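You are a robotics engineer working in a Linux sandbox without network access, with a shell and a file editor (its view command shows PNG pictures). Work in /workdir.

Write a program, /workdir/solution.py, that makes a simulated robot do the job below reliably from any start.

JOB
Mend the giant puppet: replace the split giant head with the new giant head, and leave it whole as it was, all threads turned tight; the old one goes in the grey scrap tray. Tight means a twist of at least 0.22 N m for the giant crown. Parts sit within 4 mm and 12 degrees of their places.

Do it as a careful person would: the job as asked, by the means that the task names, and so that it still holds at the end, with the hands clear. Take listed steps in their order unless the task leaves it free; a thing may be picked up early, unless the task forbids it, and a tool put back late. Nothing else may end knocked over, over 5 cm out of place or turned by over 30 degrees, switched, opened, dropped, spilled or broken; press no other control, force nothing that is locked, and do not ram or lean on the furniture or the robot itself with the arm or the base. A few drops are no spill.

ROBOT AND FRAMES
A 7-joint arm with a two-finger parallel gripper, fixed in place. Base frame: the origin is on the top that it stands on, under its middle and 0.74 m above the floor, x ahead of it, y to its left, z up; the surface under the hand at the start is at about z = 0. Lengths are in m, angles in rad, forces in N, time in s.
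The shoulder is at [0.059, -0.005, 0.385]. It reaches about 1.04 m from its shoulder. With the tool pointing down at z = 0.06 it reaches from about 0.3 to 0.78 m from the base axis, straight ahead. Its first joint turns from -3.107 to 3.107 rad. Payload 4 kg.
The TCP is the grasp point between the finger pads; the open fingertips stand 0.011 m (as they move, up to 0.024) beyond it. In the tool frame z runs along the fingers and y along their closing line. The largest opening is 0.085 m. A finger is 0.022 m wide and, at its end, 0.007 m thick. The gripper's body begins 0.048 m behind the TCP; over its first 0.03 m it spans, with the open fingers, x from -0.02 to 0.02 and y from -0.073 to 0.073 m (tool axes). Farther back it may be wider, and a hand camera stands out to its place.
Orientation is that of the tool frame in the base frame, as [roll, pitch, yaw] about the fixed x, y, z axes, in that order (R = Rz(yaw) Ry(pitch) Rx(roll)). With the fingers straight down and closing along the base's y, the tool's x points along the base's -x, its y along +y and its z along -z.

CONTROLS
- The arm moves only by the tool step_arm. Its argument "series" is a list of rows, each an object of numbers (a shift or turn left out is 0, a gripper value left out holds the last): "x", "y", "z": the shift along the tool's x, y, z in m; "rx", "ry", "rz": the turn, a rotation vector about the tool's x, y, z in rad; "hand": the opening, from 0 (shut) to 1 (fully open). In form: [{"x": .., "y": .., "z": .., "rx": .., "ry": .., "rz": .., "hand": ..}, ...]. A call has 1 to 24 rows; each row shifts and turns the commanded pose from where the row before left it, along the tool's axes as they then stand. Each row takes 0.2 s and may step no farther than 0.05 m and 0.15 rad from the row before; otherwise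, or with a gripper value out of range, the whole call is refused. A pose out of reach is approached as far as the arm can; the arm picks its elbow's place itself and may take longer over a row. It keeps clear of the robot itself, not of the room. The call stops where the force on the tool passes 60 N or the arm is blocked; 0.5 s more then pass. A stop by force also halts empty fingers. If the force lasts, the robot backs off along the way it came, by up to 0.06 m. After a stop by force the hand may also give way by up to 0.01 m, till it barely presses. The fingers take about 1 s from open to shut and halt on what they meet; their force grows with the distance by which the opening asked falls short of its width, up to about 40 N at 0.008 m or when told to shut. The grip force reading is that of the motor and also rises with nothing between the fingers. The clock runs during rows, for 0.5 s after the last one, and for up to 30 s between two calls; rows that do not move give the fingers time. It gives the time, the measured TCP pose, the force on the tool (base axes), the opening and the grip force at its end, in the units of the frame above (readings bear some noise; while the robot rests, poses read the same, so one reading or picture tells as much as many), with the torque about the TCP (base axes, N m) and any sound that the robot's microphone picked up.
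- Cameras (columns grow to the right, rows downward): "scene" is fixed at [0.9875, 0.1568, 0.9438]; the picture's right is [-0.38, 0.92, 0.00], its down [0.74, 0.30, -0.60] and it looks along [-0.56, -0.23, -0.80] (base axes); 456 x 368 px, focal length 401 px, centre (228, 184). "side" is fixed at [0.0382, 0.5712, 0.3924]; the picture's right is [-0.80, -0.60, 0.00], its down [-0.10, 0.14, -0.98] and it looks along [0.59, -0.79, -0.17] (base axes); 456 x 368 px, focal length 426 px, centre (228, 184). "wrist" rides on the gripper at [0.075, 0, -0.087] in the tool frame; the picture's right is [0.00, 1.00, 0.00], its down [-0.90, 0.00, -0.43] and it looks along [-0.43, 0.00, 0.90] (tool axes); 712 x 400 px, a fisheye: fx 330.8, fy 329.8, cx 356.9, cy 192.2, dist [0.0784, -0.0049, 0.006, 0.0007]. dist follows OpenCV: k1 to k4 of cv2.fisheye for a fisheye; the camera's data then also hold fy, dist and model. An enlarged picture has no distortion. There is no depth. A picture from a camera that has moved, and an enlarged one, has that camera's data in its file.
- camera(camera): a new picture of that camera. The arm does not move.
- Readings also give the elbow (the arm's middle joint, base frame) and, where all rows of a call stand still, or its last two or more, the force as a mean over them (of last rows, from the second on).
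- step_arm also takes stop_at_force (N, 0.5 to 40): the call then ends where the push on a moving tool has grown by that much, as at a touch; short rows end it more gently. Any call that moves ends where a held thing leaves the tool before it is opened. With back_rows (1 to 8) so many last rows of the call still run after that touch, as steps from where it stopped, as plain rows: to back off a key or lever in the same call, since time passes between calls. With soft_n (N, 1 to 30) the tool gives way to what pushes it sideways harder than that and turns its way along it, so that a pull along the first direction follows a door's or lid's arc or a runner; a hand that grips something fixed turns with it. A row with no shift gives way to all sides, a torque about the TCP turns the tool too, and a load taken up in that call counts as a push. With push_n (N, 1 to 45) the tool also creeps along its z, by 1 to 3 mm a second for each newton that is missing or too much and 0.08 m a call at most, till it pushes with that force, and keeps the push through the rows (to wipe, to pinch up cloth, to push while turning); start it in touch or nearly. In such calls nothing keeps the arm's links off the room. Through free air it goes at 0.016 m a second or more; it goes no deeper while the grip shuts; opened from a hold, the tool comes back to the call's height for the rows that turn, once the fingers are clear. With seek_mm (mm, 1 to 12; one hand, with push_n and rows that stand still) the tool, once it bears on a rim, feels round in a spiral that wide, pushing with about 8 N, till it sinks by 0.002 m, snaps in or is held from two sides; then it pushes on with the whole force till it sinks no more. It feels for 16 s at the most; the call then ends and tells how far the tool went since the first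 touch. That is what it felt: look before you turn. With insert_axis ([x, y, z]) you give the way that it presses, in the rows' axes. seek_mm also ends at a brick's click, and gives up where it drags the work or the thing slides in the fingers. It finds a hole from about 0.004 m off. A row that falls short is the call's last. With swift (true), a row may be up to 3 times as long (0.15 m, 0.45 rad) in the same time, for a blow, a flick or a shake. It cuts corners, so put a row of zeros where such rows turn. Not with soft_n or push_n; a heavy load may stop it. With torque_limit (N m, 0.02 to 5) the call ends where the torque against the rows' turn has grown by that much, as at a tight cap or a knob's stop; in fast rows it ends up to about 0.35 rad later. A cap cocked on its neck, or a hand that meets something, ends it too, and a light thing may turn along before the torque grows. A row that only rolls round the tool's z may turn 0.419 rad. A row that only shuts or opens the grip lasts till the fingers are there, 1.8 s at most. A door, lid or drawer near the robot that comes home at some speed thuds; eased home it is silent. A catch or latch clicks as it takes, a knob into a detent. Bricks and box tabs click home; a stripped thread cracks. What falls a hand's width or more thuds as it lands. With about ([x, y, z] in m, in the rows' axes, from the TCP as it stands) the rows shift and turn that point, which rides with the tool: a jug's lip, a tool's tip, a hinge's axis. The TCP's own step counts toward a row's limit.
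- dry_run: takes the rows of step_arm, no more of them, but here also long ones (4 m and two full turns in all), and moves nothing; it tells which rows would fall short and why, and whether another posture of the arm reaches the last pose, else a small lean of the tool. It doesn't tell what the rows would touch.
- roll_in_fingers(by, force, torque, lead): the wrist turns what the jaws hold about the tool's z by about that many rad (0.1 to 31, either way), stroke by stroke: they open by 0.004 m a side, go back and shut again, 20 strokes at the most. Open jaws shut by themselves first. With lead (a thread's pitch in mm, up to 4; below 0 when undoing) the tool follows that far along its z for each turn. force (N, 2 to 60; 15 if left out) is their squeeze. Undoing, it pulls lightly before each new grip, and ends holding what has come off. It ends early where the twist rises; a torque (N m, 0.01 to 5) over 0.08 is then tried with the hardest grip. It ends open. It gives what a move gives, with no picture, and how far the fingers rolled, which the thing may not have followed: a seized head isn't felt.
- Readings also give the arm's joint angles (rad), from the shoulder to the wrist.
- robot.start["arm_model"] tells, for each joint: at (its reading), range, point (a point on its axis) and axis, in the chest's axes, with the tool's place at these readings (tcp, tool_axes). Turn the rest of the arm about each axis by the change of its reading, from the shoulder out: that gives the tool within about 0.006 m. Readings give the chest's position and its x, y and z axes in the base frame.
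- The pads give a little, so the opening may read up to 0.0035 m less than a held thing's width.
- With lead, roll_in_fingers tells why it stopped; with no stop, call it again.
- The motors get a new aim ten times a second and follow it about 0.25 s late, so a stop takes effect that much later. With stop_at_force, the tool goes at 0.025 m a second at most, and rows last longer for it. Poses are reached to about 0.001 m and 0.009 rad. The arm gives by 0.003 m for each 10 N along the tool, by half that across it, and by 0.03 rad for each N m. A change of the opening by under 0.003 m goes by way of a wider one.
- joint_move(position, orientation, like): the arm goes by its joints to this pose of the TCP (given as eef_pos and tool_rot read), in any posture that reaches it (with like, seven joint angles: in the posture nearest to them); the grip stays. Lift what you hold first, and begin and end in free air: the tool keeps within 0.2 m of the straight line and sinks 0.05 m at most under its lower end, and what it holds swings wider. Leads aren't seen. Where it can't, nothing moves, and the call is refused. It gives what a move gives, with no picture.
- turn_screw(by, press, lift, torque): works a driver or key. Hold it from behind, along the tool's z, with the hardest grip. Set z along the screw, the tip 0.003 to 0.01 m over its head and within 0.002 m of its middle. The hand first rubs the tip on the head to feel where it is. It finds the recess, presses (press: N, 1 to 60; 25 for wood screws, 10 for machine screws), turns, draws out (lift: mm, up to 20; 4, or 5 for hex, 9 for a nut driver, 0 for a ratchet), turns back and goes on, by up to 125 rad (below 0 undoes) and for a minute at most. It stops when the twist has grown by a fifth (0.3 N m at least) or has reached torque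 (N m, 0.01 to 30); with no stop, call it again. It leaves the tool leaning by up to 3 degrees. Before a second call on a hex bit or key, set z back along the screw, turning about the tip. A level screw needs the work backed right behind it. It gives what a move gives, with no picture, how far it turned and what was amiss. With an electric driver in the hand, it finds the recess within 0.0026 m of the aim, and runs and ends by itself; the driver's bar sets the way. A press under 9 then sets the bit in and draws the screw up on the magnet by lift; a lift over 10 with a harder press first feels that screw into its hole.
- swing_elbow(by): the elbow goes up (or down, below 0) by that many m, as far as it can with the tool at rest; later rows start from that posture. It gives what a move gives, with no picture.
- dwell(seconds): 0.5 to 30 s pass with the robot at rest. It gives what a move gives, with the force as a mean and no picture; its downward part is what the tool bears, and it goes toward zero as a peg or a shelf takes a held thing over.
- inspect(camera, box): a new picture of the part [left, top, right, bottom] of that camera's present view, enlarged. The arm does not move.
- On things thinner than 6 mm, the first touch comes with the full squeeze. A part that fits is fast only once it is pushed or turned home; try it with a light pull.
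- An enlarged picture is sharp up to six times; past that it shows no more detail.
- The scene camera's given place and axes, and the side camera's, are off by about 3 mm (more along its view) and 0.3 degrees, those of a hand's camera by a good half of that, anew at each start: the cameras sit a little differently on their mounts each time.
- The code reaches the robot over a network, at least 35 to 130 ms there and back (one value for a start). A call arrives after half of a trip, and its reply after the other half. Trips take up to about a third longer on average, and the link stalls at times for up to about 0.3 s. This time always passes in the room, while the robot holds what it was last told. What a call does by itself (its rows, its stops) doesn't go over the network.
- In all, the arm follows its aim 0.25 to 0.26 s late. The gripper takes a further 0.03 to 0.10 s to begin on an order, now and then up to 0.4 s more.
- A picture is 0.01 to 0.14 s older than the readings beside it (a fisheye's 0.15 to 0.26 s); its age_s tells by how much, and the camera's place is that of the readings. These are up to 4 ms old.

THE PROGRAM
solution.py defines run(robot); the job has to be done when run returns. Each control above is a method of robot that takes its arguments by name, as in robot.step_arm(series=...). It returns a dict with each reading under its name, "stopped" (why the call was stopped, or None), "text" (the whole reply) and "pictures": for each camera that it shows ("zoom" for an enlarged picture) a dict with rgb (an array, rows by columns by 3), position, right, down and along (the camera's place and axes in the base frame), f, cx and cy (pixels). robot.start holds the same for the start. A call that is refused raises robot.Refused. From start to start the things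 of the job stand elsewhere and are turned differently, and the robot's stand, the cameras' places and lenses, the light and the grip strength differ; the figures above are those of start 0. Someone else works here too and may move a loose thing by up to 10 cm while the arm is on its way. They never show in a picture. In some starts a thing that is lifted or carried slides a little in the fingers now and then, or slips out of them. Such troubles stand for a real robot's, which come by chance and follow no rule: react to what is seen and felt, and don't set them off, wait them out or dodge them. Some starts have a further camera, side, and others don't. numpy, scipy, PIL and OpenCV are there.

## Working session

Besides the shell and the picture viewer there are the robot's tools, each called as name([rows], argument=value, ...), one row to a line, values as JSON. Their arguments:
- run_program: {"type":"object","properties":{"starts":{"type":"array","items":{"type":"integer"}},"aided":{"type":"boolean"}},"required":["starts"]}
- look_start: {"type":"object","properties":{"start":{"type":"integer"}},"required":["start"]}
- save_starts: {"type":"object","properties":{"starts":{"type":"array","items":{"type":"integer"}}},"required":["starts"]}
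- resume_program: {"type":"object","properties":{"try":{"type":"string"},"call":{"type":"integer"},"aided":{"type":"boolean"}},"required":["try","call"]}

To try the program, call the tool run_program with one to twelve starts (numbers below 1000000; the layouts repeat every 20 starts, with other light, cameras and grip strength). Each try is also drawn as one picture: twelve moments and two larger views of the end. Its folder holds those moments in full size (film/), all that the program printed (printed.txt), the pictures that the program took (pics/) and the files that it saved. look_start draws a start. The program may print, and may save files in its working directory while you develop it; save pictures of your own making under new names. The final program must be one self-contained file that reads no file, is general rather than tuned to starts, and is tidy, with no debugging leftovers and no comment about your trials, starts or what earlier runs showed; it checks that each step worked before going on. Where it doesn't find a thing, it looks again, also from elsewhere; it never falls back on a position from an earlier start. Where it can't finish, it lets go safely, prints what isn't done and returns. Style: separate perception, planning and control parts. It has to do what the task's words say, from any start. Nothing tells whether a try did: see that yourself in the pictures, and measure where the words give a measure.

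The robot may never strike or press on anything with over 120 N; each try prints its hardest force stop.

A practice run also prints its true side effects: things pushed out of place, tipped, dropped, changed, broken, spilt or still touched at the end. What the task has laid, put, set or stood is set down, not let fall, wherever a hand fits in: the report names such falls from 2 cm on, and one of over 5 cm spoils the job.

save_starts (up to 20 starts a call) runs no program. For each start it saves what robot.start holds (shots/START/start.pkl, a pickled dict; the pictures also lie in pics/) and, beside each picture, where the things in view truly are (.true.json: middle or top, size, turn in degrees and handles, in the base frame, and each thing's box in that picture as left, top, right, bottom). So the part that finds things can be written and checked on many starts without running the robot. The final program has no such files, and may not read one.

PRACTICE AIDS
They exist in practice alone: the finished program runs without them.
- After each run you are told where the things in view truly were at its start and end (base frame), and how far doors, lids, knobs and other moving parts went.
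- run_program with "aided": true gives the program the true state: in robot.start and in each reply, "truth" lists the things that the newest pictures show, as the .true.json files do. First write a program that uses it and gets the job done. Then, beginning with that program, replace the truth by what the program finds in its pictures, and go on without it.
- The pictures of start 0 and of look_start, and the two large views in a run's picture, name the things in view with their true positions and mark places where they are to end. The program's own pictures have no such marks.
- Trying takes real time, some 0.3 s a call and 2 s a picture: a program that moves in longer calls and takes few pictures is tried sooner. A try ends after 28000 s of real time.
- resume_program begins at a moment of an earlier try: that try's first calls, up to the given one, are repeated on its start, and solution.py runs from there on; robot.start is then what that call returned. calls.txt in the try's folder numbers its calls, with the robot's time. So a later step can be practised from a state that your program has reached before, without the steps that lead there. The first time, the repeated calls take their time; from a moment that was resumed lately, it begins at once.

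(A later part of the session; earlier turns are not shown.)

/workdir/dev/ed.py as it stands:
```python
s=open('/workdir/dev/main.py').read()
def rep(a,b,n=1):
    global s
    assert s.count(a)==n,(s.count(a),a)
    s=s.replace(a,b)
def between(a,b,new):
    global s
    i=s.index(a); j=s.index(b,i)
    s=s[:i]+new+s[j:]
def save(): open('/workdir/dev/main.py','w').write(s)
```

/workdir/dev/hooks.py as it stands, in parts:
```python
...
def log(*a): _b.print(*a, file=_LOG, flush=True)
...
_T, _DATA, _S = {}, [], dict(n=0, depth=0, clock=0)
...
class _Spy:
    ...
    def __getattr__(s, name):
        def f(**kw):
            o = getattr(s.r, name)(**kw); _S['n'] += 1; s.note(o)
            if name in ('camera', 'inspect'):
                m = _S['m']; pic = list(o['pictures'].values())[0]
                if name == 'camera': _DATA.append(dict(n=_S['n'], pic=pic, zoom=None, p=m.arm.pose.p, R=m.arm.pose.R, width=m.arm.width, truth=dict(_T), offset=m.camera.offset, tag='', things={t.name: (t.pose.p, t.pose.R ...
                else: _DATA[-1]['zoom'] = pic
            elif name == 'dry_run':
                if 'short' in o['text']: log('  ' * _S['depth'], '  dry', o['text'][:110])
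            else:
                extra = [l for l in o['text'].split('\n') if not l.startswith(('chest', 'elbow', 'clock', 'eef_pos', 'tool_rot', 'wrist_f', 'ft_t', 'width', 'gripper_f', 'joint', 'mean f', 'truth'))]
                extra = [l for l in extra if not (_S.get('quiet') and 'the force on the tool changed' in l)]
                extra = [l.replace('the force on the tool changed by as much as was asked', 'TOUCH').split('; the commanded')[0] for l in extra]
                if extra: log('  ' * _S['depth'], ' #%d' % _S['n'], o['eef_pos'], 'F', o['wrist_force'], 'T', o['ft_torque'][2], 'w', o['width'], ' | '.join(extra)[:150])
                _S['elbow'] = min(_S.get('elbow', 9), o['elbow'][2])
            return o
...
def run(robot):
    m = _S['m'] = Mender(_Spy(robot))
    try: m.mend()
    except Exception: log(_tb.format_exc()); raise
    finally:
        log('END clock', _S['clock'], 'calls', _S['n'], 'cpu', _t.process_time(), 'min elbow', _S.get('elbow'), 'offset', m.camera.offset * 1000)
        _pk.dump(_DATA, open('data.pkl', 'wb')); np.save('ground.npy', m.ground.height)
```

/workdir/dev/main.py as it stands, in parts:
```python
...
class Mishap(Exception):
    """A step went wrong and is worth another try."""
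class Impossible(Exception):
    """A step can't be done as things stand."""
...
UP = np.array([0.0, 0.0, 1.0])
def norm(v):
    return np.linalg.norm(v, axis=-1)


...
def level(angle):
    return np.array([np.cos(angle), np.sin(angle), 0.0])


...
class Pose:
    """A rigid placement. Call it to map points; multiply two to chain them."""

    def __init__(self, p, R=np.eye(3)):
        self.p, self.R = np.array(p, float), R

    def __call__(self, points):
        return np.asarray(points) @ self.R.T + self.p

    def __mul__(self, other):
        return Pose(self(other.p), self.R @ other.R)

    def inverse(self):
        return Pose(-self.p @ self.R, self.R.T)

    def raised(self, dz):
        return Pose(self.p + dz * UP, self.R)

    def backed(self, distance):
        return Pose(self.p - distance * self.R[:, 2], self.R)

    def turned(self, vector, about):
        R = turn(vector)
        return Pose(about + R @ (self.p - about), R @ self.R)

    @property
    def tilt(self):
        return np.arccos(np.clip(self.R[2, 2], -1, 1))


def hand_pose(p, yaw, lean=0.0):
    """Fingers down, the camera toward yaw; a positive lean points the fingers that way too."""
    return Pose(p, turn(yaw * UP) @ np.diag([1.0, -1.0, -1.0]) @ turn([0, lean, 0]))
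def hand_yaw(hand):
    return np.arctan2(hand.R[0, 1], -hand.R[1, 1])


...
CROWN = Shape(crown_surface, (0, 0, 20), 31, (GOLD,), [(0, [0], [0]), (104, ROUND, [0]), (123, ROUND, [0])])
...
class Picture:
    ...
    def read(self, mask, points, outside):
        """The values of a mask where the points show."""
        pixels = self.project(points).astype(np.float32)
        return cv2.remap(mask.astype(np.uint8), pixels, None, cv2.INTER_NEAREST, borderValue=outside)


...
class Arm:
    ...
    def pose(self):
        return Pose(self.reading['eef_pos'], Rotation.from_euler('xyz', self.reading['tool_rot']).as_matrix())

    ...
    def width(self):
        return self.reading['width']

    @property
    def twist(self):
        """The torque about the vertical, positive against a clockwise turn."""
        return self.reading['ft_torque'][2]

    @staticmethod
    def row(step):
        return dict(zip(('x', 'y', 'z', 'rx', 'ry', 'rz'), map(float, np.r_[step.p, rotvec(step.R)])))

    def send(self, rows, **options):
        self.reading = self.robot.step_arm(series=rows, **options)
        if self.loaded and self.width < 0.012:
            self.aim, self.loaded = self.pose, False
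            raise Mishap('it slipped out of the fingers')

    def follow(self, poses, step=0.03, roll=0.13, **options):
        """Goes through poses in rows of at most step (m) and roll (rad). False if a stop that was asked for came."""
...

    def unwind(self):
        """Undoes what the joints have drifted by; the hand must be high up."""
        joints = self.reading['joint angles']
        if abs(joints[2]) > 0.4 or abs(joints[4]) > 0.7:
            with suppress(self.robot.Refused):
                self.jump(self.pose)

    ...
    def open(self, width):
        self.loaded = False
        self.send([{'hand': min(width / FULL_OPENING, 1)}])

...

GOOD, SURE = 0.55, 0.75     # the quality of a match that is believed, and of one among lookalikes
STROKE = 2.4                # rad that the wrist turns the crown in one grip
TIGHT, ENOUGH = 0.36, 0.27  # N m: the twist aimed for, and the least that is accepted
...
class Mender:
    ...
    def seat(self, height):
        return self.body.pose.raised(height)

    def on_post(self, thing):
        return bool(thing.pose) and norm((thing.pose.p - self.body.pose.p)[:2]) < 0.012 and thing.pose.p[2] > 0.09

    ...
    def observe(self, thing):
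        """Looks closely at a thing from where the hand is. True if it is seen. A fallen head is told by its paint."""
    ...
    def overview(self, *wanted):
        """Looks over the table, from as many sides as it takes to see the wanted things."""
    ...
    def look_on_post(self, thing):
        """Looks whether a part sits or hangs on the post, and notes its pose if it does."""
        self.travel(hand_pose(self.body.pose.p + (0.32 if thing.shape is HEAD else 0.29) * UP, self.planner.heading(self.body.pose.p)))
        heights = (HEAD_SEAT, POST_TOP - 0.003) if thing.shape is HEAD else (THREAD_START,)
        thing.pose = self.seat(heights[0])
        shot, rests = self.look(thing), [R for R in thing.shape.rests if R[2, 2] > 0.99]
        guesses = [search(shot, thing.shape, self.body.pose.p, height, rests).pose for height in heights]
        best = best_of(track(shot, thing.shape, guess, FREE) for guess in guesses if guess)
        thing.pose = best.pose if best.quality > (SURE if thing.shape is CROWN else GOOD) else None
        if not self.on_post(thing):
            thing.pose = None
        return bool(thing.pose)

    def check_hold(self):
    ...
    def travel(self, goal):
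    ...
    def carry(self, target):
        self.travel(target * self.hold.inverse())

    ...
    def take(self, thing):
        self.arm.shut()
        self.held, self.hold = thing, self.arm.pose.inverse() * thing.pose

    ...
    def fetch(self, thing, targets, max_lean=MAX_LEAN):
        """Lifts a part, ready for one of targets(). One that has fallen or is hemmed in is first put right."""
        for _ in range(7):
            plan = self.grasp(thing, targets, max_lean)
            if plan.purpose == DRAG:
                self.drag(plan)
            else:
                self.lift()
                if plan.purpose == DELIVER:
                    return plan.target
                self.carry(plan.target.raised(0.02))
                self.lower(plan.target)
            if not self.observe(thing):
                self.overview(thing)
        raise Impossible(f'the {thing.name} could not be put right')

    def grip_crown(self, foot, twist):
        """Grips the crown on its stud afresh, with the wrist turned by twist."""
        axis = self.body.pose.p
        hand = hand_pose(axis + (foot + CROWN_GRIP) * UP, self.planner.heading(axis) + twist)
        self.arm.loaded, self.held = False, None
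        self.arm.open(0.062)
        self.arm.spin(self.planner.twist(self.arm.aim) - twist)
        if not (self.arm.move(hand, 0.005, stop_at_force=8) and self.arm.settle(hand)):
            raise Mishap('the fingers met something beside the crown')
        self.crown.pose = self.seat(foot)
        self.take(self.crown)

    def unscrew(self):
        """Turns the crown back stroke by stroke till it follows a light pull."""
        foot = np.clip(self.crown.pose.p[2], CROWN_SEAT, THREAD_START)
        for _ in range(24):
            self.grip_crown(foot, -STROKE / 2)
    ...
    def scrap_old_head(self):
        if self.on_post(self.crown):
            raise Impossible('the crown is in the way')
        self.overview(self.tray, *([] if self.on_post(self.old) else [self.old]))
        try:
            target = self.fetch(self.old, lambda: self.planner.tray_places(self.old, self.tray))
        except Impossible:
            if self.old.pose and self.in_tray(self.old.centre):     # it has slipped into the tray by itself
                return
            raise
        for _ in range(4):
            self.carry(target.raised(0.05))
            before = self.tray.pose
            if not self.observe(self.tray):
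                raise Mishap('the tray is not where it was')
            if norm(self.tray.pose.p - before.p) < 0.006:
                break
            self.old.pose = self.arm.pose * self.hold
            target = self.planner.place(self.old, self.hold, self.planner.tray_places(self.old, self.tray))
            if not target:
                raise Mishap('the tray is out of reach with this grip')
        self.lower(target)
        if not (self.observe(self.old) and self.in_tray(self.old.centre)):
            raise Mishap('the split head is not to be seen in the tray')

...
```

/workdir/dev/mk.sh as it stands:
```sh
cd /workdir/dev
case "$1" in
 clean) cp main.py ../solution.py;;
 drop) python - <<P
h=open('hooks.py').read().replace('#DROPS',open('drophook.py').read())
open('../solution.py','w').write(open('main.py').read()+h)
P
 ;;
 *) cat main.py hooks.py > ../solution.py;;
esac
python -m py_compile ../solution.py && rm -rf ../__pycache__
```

View /workdir/dev/m.png

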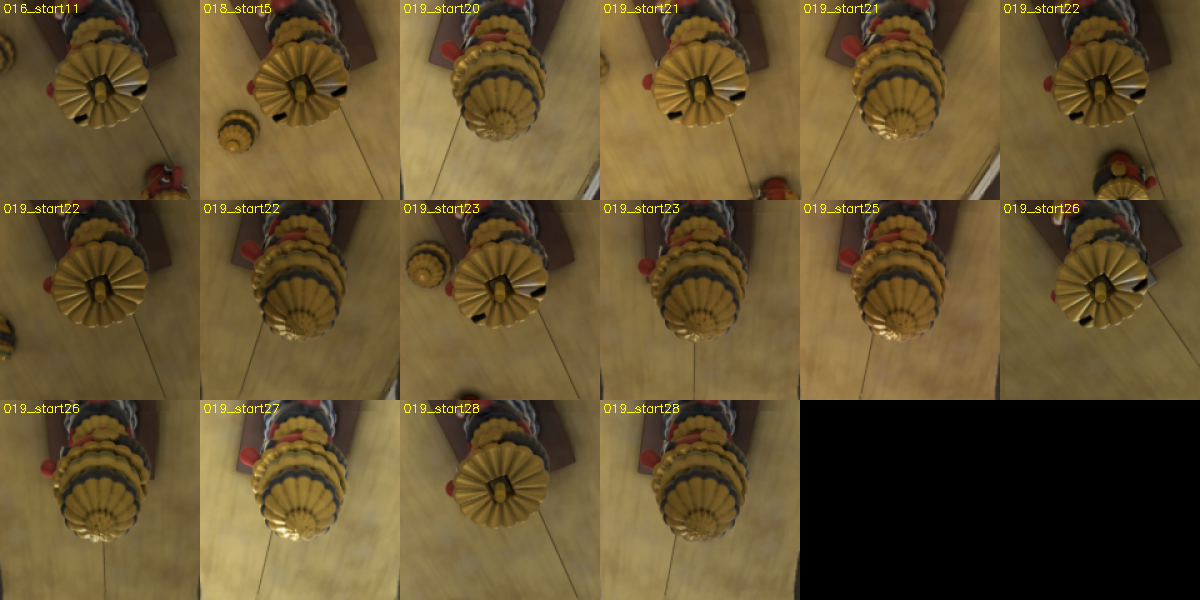

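View /workdir/dev/m2_300.png

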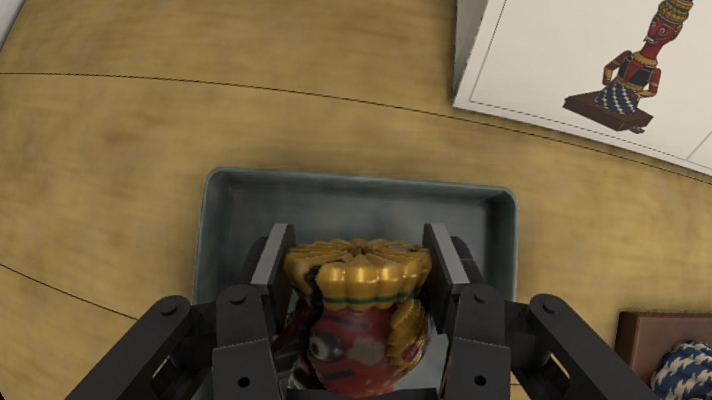

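```bash
cd /workdir/dev; rm m2_*; cat > e.py <<'E'
from ed import *
rep('''        thing.pose = best.pose if best.quality > (SURE if thing.shape is CROWN else GOOD) else None
        if not self.on_post(thing):
            thing.pose = None
''','''        thing.pose = best.pose
        lookalike = thing.shape is CROWN and best.edges < GOOD      # a bare head's top is gold too
        if lookalike or best.quality < GOOD or not self.on_post(thing):
            thing.pose = None
''')
rep('''GOOD, SURE = 0.55, 0.75     # the quality of a match that is believed, and of one among lookalikes
''','''GOOD = 0.55                 # the quality of a match that is believed
''')
rep('''            before = self.tray.pose
            if not self.observe(self.tray):
                raise Mishap('the tray is not where it was')
            if norm(self.tray.pose.p - before.p) < 0.006:
                break
''','''            before = self.tray.pose
            if not self.observe(self.tray):
                self.travel(Pose(0.03 * UP - 0.08 * level(hand_yaw(self.arm.aim))) * self.arm.aim)
                if not self.observe(self.tray):
                    raise Mishap('the tray is not where it was')
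                self.carry(target.raised(0.05))
            if norm(self.tray.pose.p - before.p) < 0.006:
                break
''')
rep('''    def unwind(self):
        """Undoes what the joints have drifted by; the hand must be high up."""
        joints = self.reading['joint angles']
        if abs(joints[2]) > 0.4 or abs(joints[4]) > 0.7:
            with suppress''','''    def unwind(self):
        """Undoes what the joints have drifted by; the hand must be high up."""
        joints = self.reading['joint angles']
        if abs(joints[2]) > 0.4 or abs(joints[4]) > 0.7:
            with suppress''')
rep('''            if not self.observe(thing):
                self.overview(thing)
        raise Impossible(f'the {thing.name} could not be put''','''            if not self.observe(thing) or self.arm.wound:
                self.overview(thing)
        raise Impossible(f'the {thing.name} could not be put''')
rep('''    @staticmethod
    def row(step):''','''    @property
    def wound(self):
        """Whether the upper arm has rolled so far that joints may run into their ends."""
        return abs(self.reading['joint angles'][2]) > 0.9

    @staticmethod
    def row(step):''')
rep('''        self.crown.pose = self.seat(foot)
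        self.take(self.crown)
''','''        self.crown.pose = self.seat(foot)
        try:
            self.take(self.crown)
        except Mishap:
            self.crown.pose = None
            raise
''')
save()
s=open('hooks.py').read()
s=s.replace("""                _S['elbow'] = min(""","""                if o['elbow'][2] < 0.44: log('  ' * _S['depth'], ' #%d LOW ELBOW' % _S['n'], name, o['elbow'], 'tcp', o['eef_pos'], 'q', o['joint angles'])
                _S['j3'] = max(_S.get('j3', 0), abs(o['joint angles'][2]))
                _S['elbow'] = min(""").replace("'min elbow', _S.get('elbow'),","'min elbow', _S.get('elbow'), 'j3', _S.get('j3'),")
open('hooks.py','w').write(s)
E
python e.py; grep -n SURE main.py
cat > drophook.py <<'E'
# dev only: lets go of each part at random points, to exercise the recovery
_rng = _rnd.Random(int(_t.time() * 1000))
_BUDGET = {'crown': 2, 'split head': 1, 'new head': 2}
def _drop(self):
    th = self.held; _BUDGET[th.name] -= 1
    log('DEVDROP', th.name, (self.arm.pose * self.hold).p * 1000)
    self.robot.step_arm(series=[{'hand': 0.8}, {}, {}])
    self.arm.reading = self.robot.step_arm(series=[{}]); self.arm.aim = self.arm.pose; self.arm.loaded = False
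    raise Mishap('dev drop')
_travel0 = Mender.travel
def _travel(self, goal):
    th = self.held
    if th and _BUDGET.get(th.name, 0) > 0 and _rng.random() < 0.45:
        path = self.planner.path(goal, self.held, self.hold)
        high = [k for k in range(1, len(path)) if (path[k] * self.hold).p[2] > 0.08]
        if high:
            self.arm.follow(path[:_rng.choice(high) + 1], 0.02); _drop(self)
    return _travel0(self, goal)
Mender.travel = _travel
_hold0 = Mender.check_hold
def _hold(self):
    th = self.held
    if _BUDGET.get(th.name, 0) > 0 and 0.12 < (self.arm.pose * self.hold).p[2] and _rng.random() < 0.2: _drop(self)
    return _hold0(self)
Mender.check_hold = _hold
E
sh mk.sh drop; cat > sm.sh <<'E'
cd /workdir/runs; for d in $1_*; do echo "== $d $(tail -1 $d/log.txt)"; grep -E "DEVDROP|PRINT|> drag|False|stopped|short|look_on_post|LOW|Error" $d/log.txt | grep -v -E "TOUCH|torque grew" | cut -c1-${2:-170} | uniq -w 22; done
E
```

```text
(no output)
```

run_program(starts=[29,30,31,32,33,34,35,36,37,38,39,44], aided=true)

```text
start 29: the program ran to its end; ended at 336 s after 218 calls; force stops 0; side effects: giant crown on the floor; picture: runs/020_start29/film.png
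truly, at the start (base frame, m): new giant head middle [0.323, -0.123, 0.036], turned 100.0 degrees; giant crown middle [0.422, -0.217, 0.208], turned 171.0 degrees; split giant head middle [0.423, -0.214, 0.148], turned 171.0 degrees; grey scrap tray top [0.648, -0.131, 0.004], turned -173.0 degrees
truly, at the end (base frame, m): new giant head middle [0.323, -0.123, 0.036], turned 100.0 degrees; giant crown middle [0.634, 0.399, -0.716], turned -34.0 degrees; split giant head middle [0.423, -0.214, 0.148], turned 171.0 degrees; grey scrap tray top [0.648, -0.131, 0.004], turned -173.0 degrees
Trying again: dev drop.
Not done: taking the crown off (the crown is nowhere to be seen); putting the split head in the tray (an earlier step failed); mounting the new head (an earlier step failed); screwing the crown on (an earlier step failed).

start 30: the program ran to its end; ended at 978 s after 627 calls; force stops 0; side effects: none; picture: runs/020_start30/film.png
truly, at the start (base frame, m): new giant head middle [0.368, -0.113, 0.036], turned 35.0 degrees; giant crown middle [0.493, -0.217, 0.208], turned 171.0 degrees; split giant head middle [0.494, -0.214, 0.148], turned 171.0 degrees; grey scrap tray top [0.773, -0.182, 0.004], turned -169.0 degrees; blue paint tin middle [0.347, 0.131, 0.025], turned 175.0 degrees
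truly, at the end (base frame, m): new giant head middle [0.493, -0.214, 0.148], turned 171.0 degrees; giant crown middle [0.493, -0.217, 0.208], turned 83.0 degrees; split giant head middle [0.771, -0.181, 0.04], turned -99.0 degrees; grey scrap tray top [0.773, -0.182, 0.004], turned -169.0 degrees
Trying again: it slipped out of the fingers.
Trying again: dev drop.
Trying again: it slipped out of the fingers.
Trying again: dev drop.
Trying again: dev drop.
The crown is tight at 0.36 N m.
The puppet is mended.

start 31: the program ran to its end; ended at 1485 s after 1043 calls; force stops 0; side effects: none; picture: runs/020_start31/film.png
truly, at the start (base frame, m): new giant head middle [0.205, -0.205, 0.036], turned 32.0 degrees; giant crown middle [0.387, -0.253, 0.208], turned 171.0 degrees; split giant head middle [0.387, -0.249, 0.148], turned 171.0 degrees; grey scrap tray top [0.677, -0.226, 0.004], turned -160.0 degrees
truly, at the end (base frame, m): new giant head middle [0.388, -0.249, 0.148], turned 170.0 degrees; giant crown middle [0.387, -0.253, 0.208], turned 76.0 degrees; split giant head middle [0.676, -0.224, 0.04], turned -112.0 degrees; grey scrap tray top [0.677, -0.226, 0.004], turned -160.0 degrees
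Trying again: dev drop.
Trying again: dev drop.
Trying again: dev drop.
Trying again: dev drop.
Trying again: the crown could not be gripped.
Trying again: the crown could not be gripped.
The crown is tight at 0.38 N m.
The puppet is mended.

start 32: the program ran to its end; ended at 1068 s after 698 calls; force stops 0; side effects: none; picture: runs/020_start32/film.png
truly, at the start (base frame, m): new giant head middle [0.206, -0.187, 0.036], turned -159.0 degrees; giant crown middle [0.422, -0.217, 0.208], turned 171.0 degrees; split giant head middle [0.423, -0.214, 0.148], turned 171.0 degrees; grey scrap tray top [0.682, -0.24, 0.004], turned 154.0 degrees; giant leaflet middle [0.379, -0.482, 0.133], turned 171.0 degrees
truly, at the end (base frame, m): new giant head middle [0.423, -0.213, 0.148], turned 170.0 degrees; giant crown middle [0.422, -0.217, 0.208], turned -144.0 degrees; split giant head middle [0.683, -0.243, 0.023], turned 128.0 degrees; grey scrap tray top [0.682, -0.24, 0.004], turned 154.0 degrees
Trying again: dev drop.
Trying again: dev drop.
Trying again: dev drop.
The crown is tight at 0.36 N m.
The puppet is mended.

start 33: the program ran to its end; ended at 1065 s after 678 calls; force stops 0; side effects: none; picture: runs/020_start33/film.png
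truly, at the start (base frame, m): new giant head middle [0.25, -0.185, 0.036], turned 71.0 degrees; giant crown middle [0.422, -0.217, 0.208], turned 171.0 degrees; split giant head middle [0.423, -0.214, 0.148], turned 171.0 degrees; grey scrap tray top [0.655, -0.126, 0.004], turned 136.0 degrees; blue paint tin middle [0.276, 0.131, 0.025], turned 175.0 degrees
truly, at the end (base frame, m): new giant head middle [0.423, -0.213, 0.148], turned 170.0 degrees; giant crown middle [0.422, -0.217, 0.208], turned 15.0 degrees; split giant head middle [0.651, -0.123, 0.04], turned -99.0 degrees; grey scrap tray top [0.655, -0.126, 0.004], turned 136.0 degrees
Trying again: dev drop.
Trying again: dev drop.
Trying again: dev drop.
Trying again: dev drop.
The crown is tight at 0.36 N m.
The puppet is mended.

start 34: the program ran to its end; ended at 1028 s after 655 calls; force stops 0; side effects: giant head split was dropped, not set down; picture: runs/020_start34/film.png
truly, at the start (base frame, m): new giant head middle [0.4, -0.161, 0.036], turned -105.0 degrees; giant crown middle [0.387, -0.323, 0.208], turned 171.0 degrees; split giant head middle [0.388, -0.32, 0.148], turned 171.0 degrees; grey scrap tray top [0.602, -0.223, 0.004], turned 149.0 degrees
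truly, at the end (base frame, m): new giant head middle [0.388, -0.319, 0.148], turned 170.0 degrees; giant crown middle [0.387, -0.323, 0.208], turned 147.0 degrees; split giant head middle [0.602, -0.222, 0.023], turned 116.0 degrees; grey scrap tray top [0.604, -0.221, 0.004], turned 148.0 degrees
Trying again: dev drop.
Trying again: dev drop.
Trying again: dev drop.
Trying again: dev drop.
Trying again: dev drop.
The crown is tight at 0.39 N m.
The puppet is mended.

start 35: the program ran to its end; ended at 1339 s after 894 calls; force stops 0; side effects: none; picture: runs/020_start35/film.png
truly, at the start (base frame, m): new giant head middle [0.122, -0.235, 0.036], turned -142.0 degrees; giant crown middle [0.195, -0.402, 0.208], turned 126.0 degrees; split giant head middle [0.198, -0.4, 0.148], turned 126.0 degrees; grey scrap tray top [0.386, -0.593, 0.004], turned 123.0 degrees; giant leaflet middle [-0.024, -0.559, 0.133], turned 126.0 degrees
truly, at the end (base frame, m): new giant head middle [0.197, -0.4, 0.148], turned 125.0 degrees; giant crown middle [0.195, -0.402, 0.208], turned 132.0 degrees; split giant head middle [0.388, -0.593, 0.023], turned -41.0 degrees; grey scrap tray top [0.386, -0.593, 0.004], turned 123.0 degrees
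Trying again: dev drop.
Trying again: dev drop.
Trying again: dev drop.
Trying again: the new head could not be gripped.
Trying again: dev drop.
Trying again: dev drop.
The crown is tight at 0.46 N m.
The puppet is mended.

start 36: the program ran to its end; ended at 1442 s after 914 calls; force stops 0; side effects: none; picture: runs/020_start36/film.png
truly, at the start (base frame, m): new giant head middle [0.197, -0.203, 0.036], turned -37.0 degrees; giant crown middle [0.387, -0.182, 0.208], turned 171.0 degrees; split giant head middle [0.388, -0.178, 0.148], turned 171.0 degrees; grey scrap tray top [0.607, -0.219, 0.004], turned -172.0 degrees
truly, at the end (base frame, m): new giant head middle [0.388, -0.178, 0.148], turned 170.0 degrees; giant crown middle [0.387, -0.182, 0.208], turned -126.0 degrees; split giant head middle [0.605, -0.214, 0.03], turned -165.0 degrees; grey scrap tray top [0.608, -0.219, 0.004], turned -172.0 degrees
Trying again: dev drop.
Trying again: dev drop.
Trying again: it slipped out of the fingers.
Trying again: dev drop.
Trying again: dev drop.
Trying again: dev drop.
Trying again: it slipped out of the fingers.
The crown is tight at 0.42 N m.
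The puppet is mended.

start 37: the program ran to its end; ended at 1564 s after 962 calls; force stops 0; side effects: none; picture: runs/020_start37/film.png
truly, at the start (base frame, m): new giant head middle [0.303, -0.025, 0.036], turned -74.0 degrees; giant crown middle [0.458, -0.111, 0.208], turned 171.0 degrees; split giant head middle [0.458, -0.107, 0.148], turned 171.0 degrees; grey scrap tray top [0.689, -0.059, 0.004], turned 172.0 degrees; giant leaflet middle [0.414, -0.376, 0.133], turned 171.0 degrees
truly, at the end (base frame, m): new giant head middle [0.458, -0.108, 0.148], turned 170.0 degrees; giant crown middle [0.458, -0.111, 0.208], turned -87.0 degrees; split giant head middle [0.676, -0.059, 0.023], turned -5.0 degrees; grey scrap tray top [0.694, -0.061, 0.004], turned 172.0 degrees
Trying again: dev drop.
Trying again: dev drop.
Trying again: dev drop.
Trying again: dev drop.
Trying again: it slipped out of the fingers.
Trying again: it slipped out of the fingers.
Trying again: dev drop.
The crown is tight at 0.41 N m.
The puppet is mended.

start 38: the program ran to its end; ended at 868 s after 585 calls; force stops 0; side effects: none; picture: runs/020_start38/film.png
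truly, at the start (base frame, m): new giant head middle [0.24, -0.169, 0.036], turned 139.0 degrees; giant crown middle [0.422, -0.217, 0.208], turned 171.0 degrees; split giant head middle [0.423, -0.214, 0.148], turned 171.0 degrees; grey scrap tray top [0.646, -0.266, 0.004], turned -153.0 degrees
truly, at the end (base frame, m): new giant head middle [0.423, -0.213, 0.148], turned 171.0 degrees; giant crown middle [0.422, -0.217, 0.208], turned 2.0 degrees; split giant head middle [0.643, -0.264, 0.04], turned -114.0 degrees; grey scrap tray top [0.646, -0.266, 0.004], turned -153.0 degrees
Trying again: dev drop.
Trying again: dev drop.
The crown is tight at 0.45 N m.
The puppet is mended.

start 39: the program ran to its end; ended at 1530 s after 968 calls; force stops 0; side effects: none; picture: runs/020_start39/film.png
truly, at the start (base frame, m): new giant head middle [0.265, -0.175, 0.036], turned -180.0 degrees; giant crown middle [0.387, -0.253, 0.208], turned 171.0 degrees; split giant head middle [0.388, -0.249, 0.148], turned 171.0 degrees; grey scrap tray top [0.639, -0.35, 0.004], turned 162.0 degrees
truly, at the end (base frame, m): new giant head middle [0.387, -0.249, 0.148], turned 171.0 degrees; giant crown middle [0.387, -0.253, 0.208], turned -150.0 degrees; split giant head middle [0.637, -0.35, 0.04], turned -114.0 degrees
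Trying again: dev drop.
Trying again: dev drop.
Trying again: it slipped out of the fingers.
Trying again: it slipped out of the fingers.
Trying again: dev drop.
Trying again: it slipped out of the fingers.
Trying again: dev drop.
The crown is tight at 0.36 N m.
The puppet is mended.

start 44: the program ran to its end; ended at 613 s after 433 calls; force stops 0; side effects: none; picture: runs/020_start44/film.png
truly, at the start (base frame, m): new giant head middle [0.528, -0.082, 0.036], turned 121.0 degrees; giant crown middle [0.493, -0.217, 0.208], turned 171.0 degrees; split giant head middle [0.494, -0.214, 0.148], turned 171.0 degrees; grey scrap tray top [0.71, -0.19, 0.004], turned -150.0 degrees
truly, at the end (base frame, m): new giant head middle [0.494, -0.213, 0.148], turned 171.0 degrees; giant crown middle [0.493, -0.217, 0.208], turned -8.0 degrees; split giant head middle [0.709, -0.189, 0.04], turned -99.0 degrees; grey scrap tray top [0.71, -0.19, 0.004], turned -150.0 degrees
Trying again: dev drop.
The crown is tight at 0.36 N m.
The puppet is mended.
```

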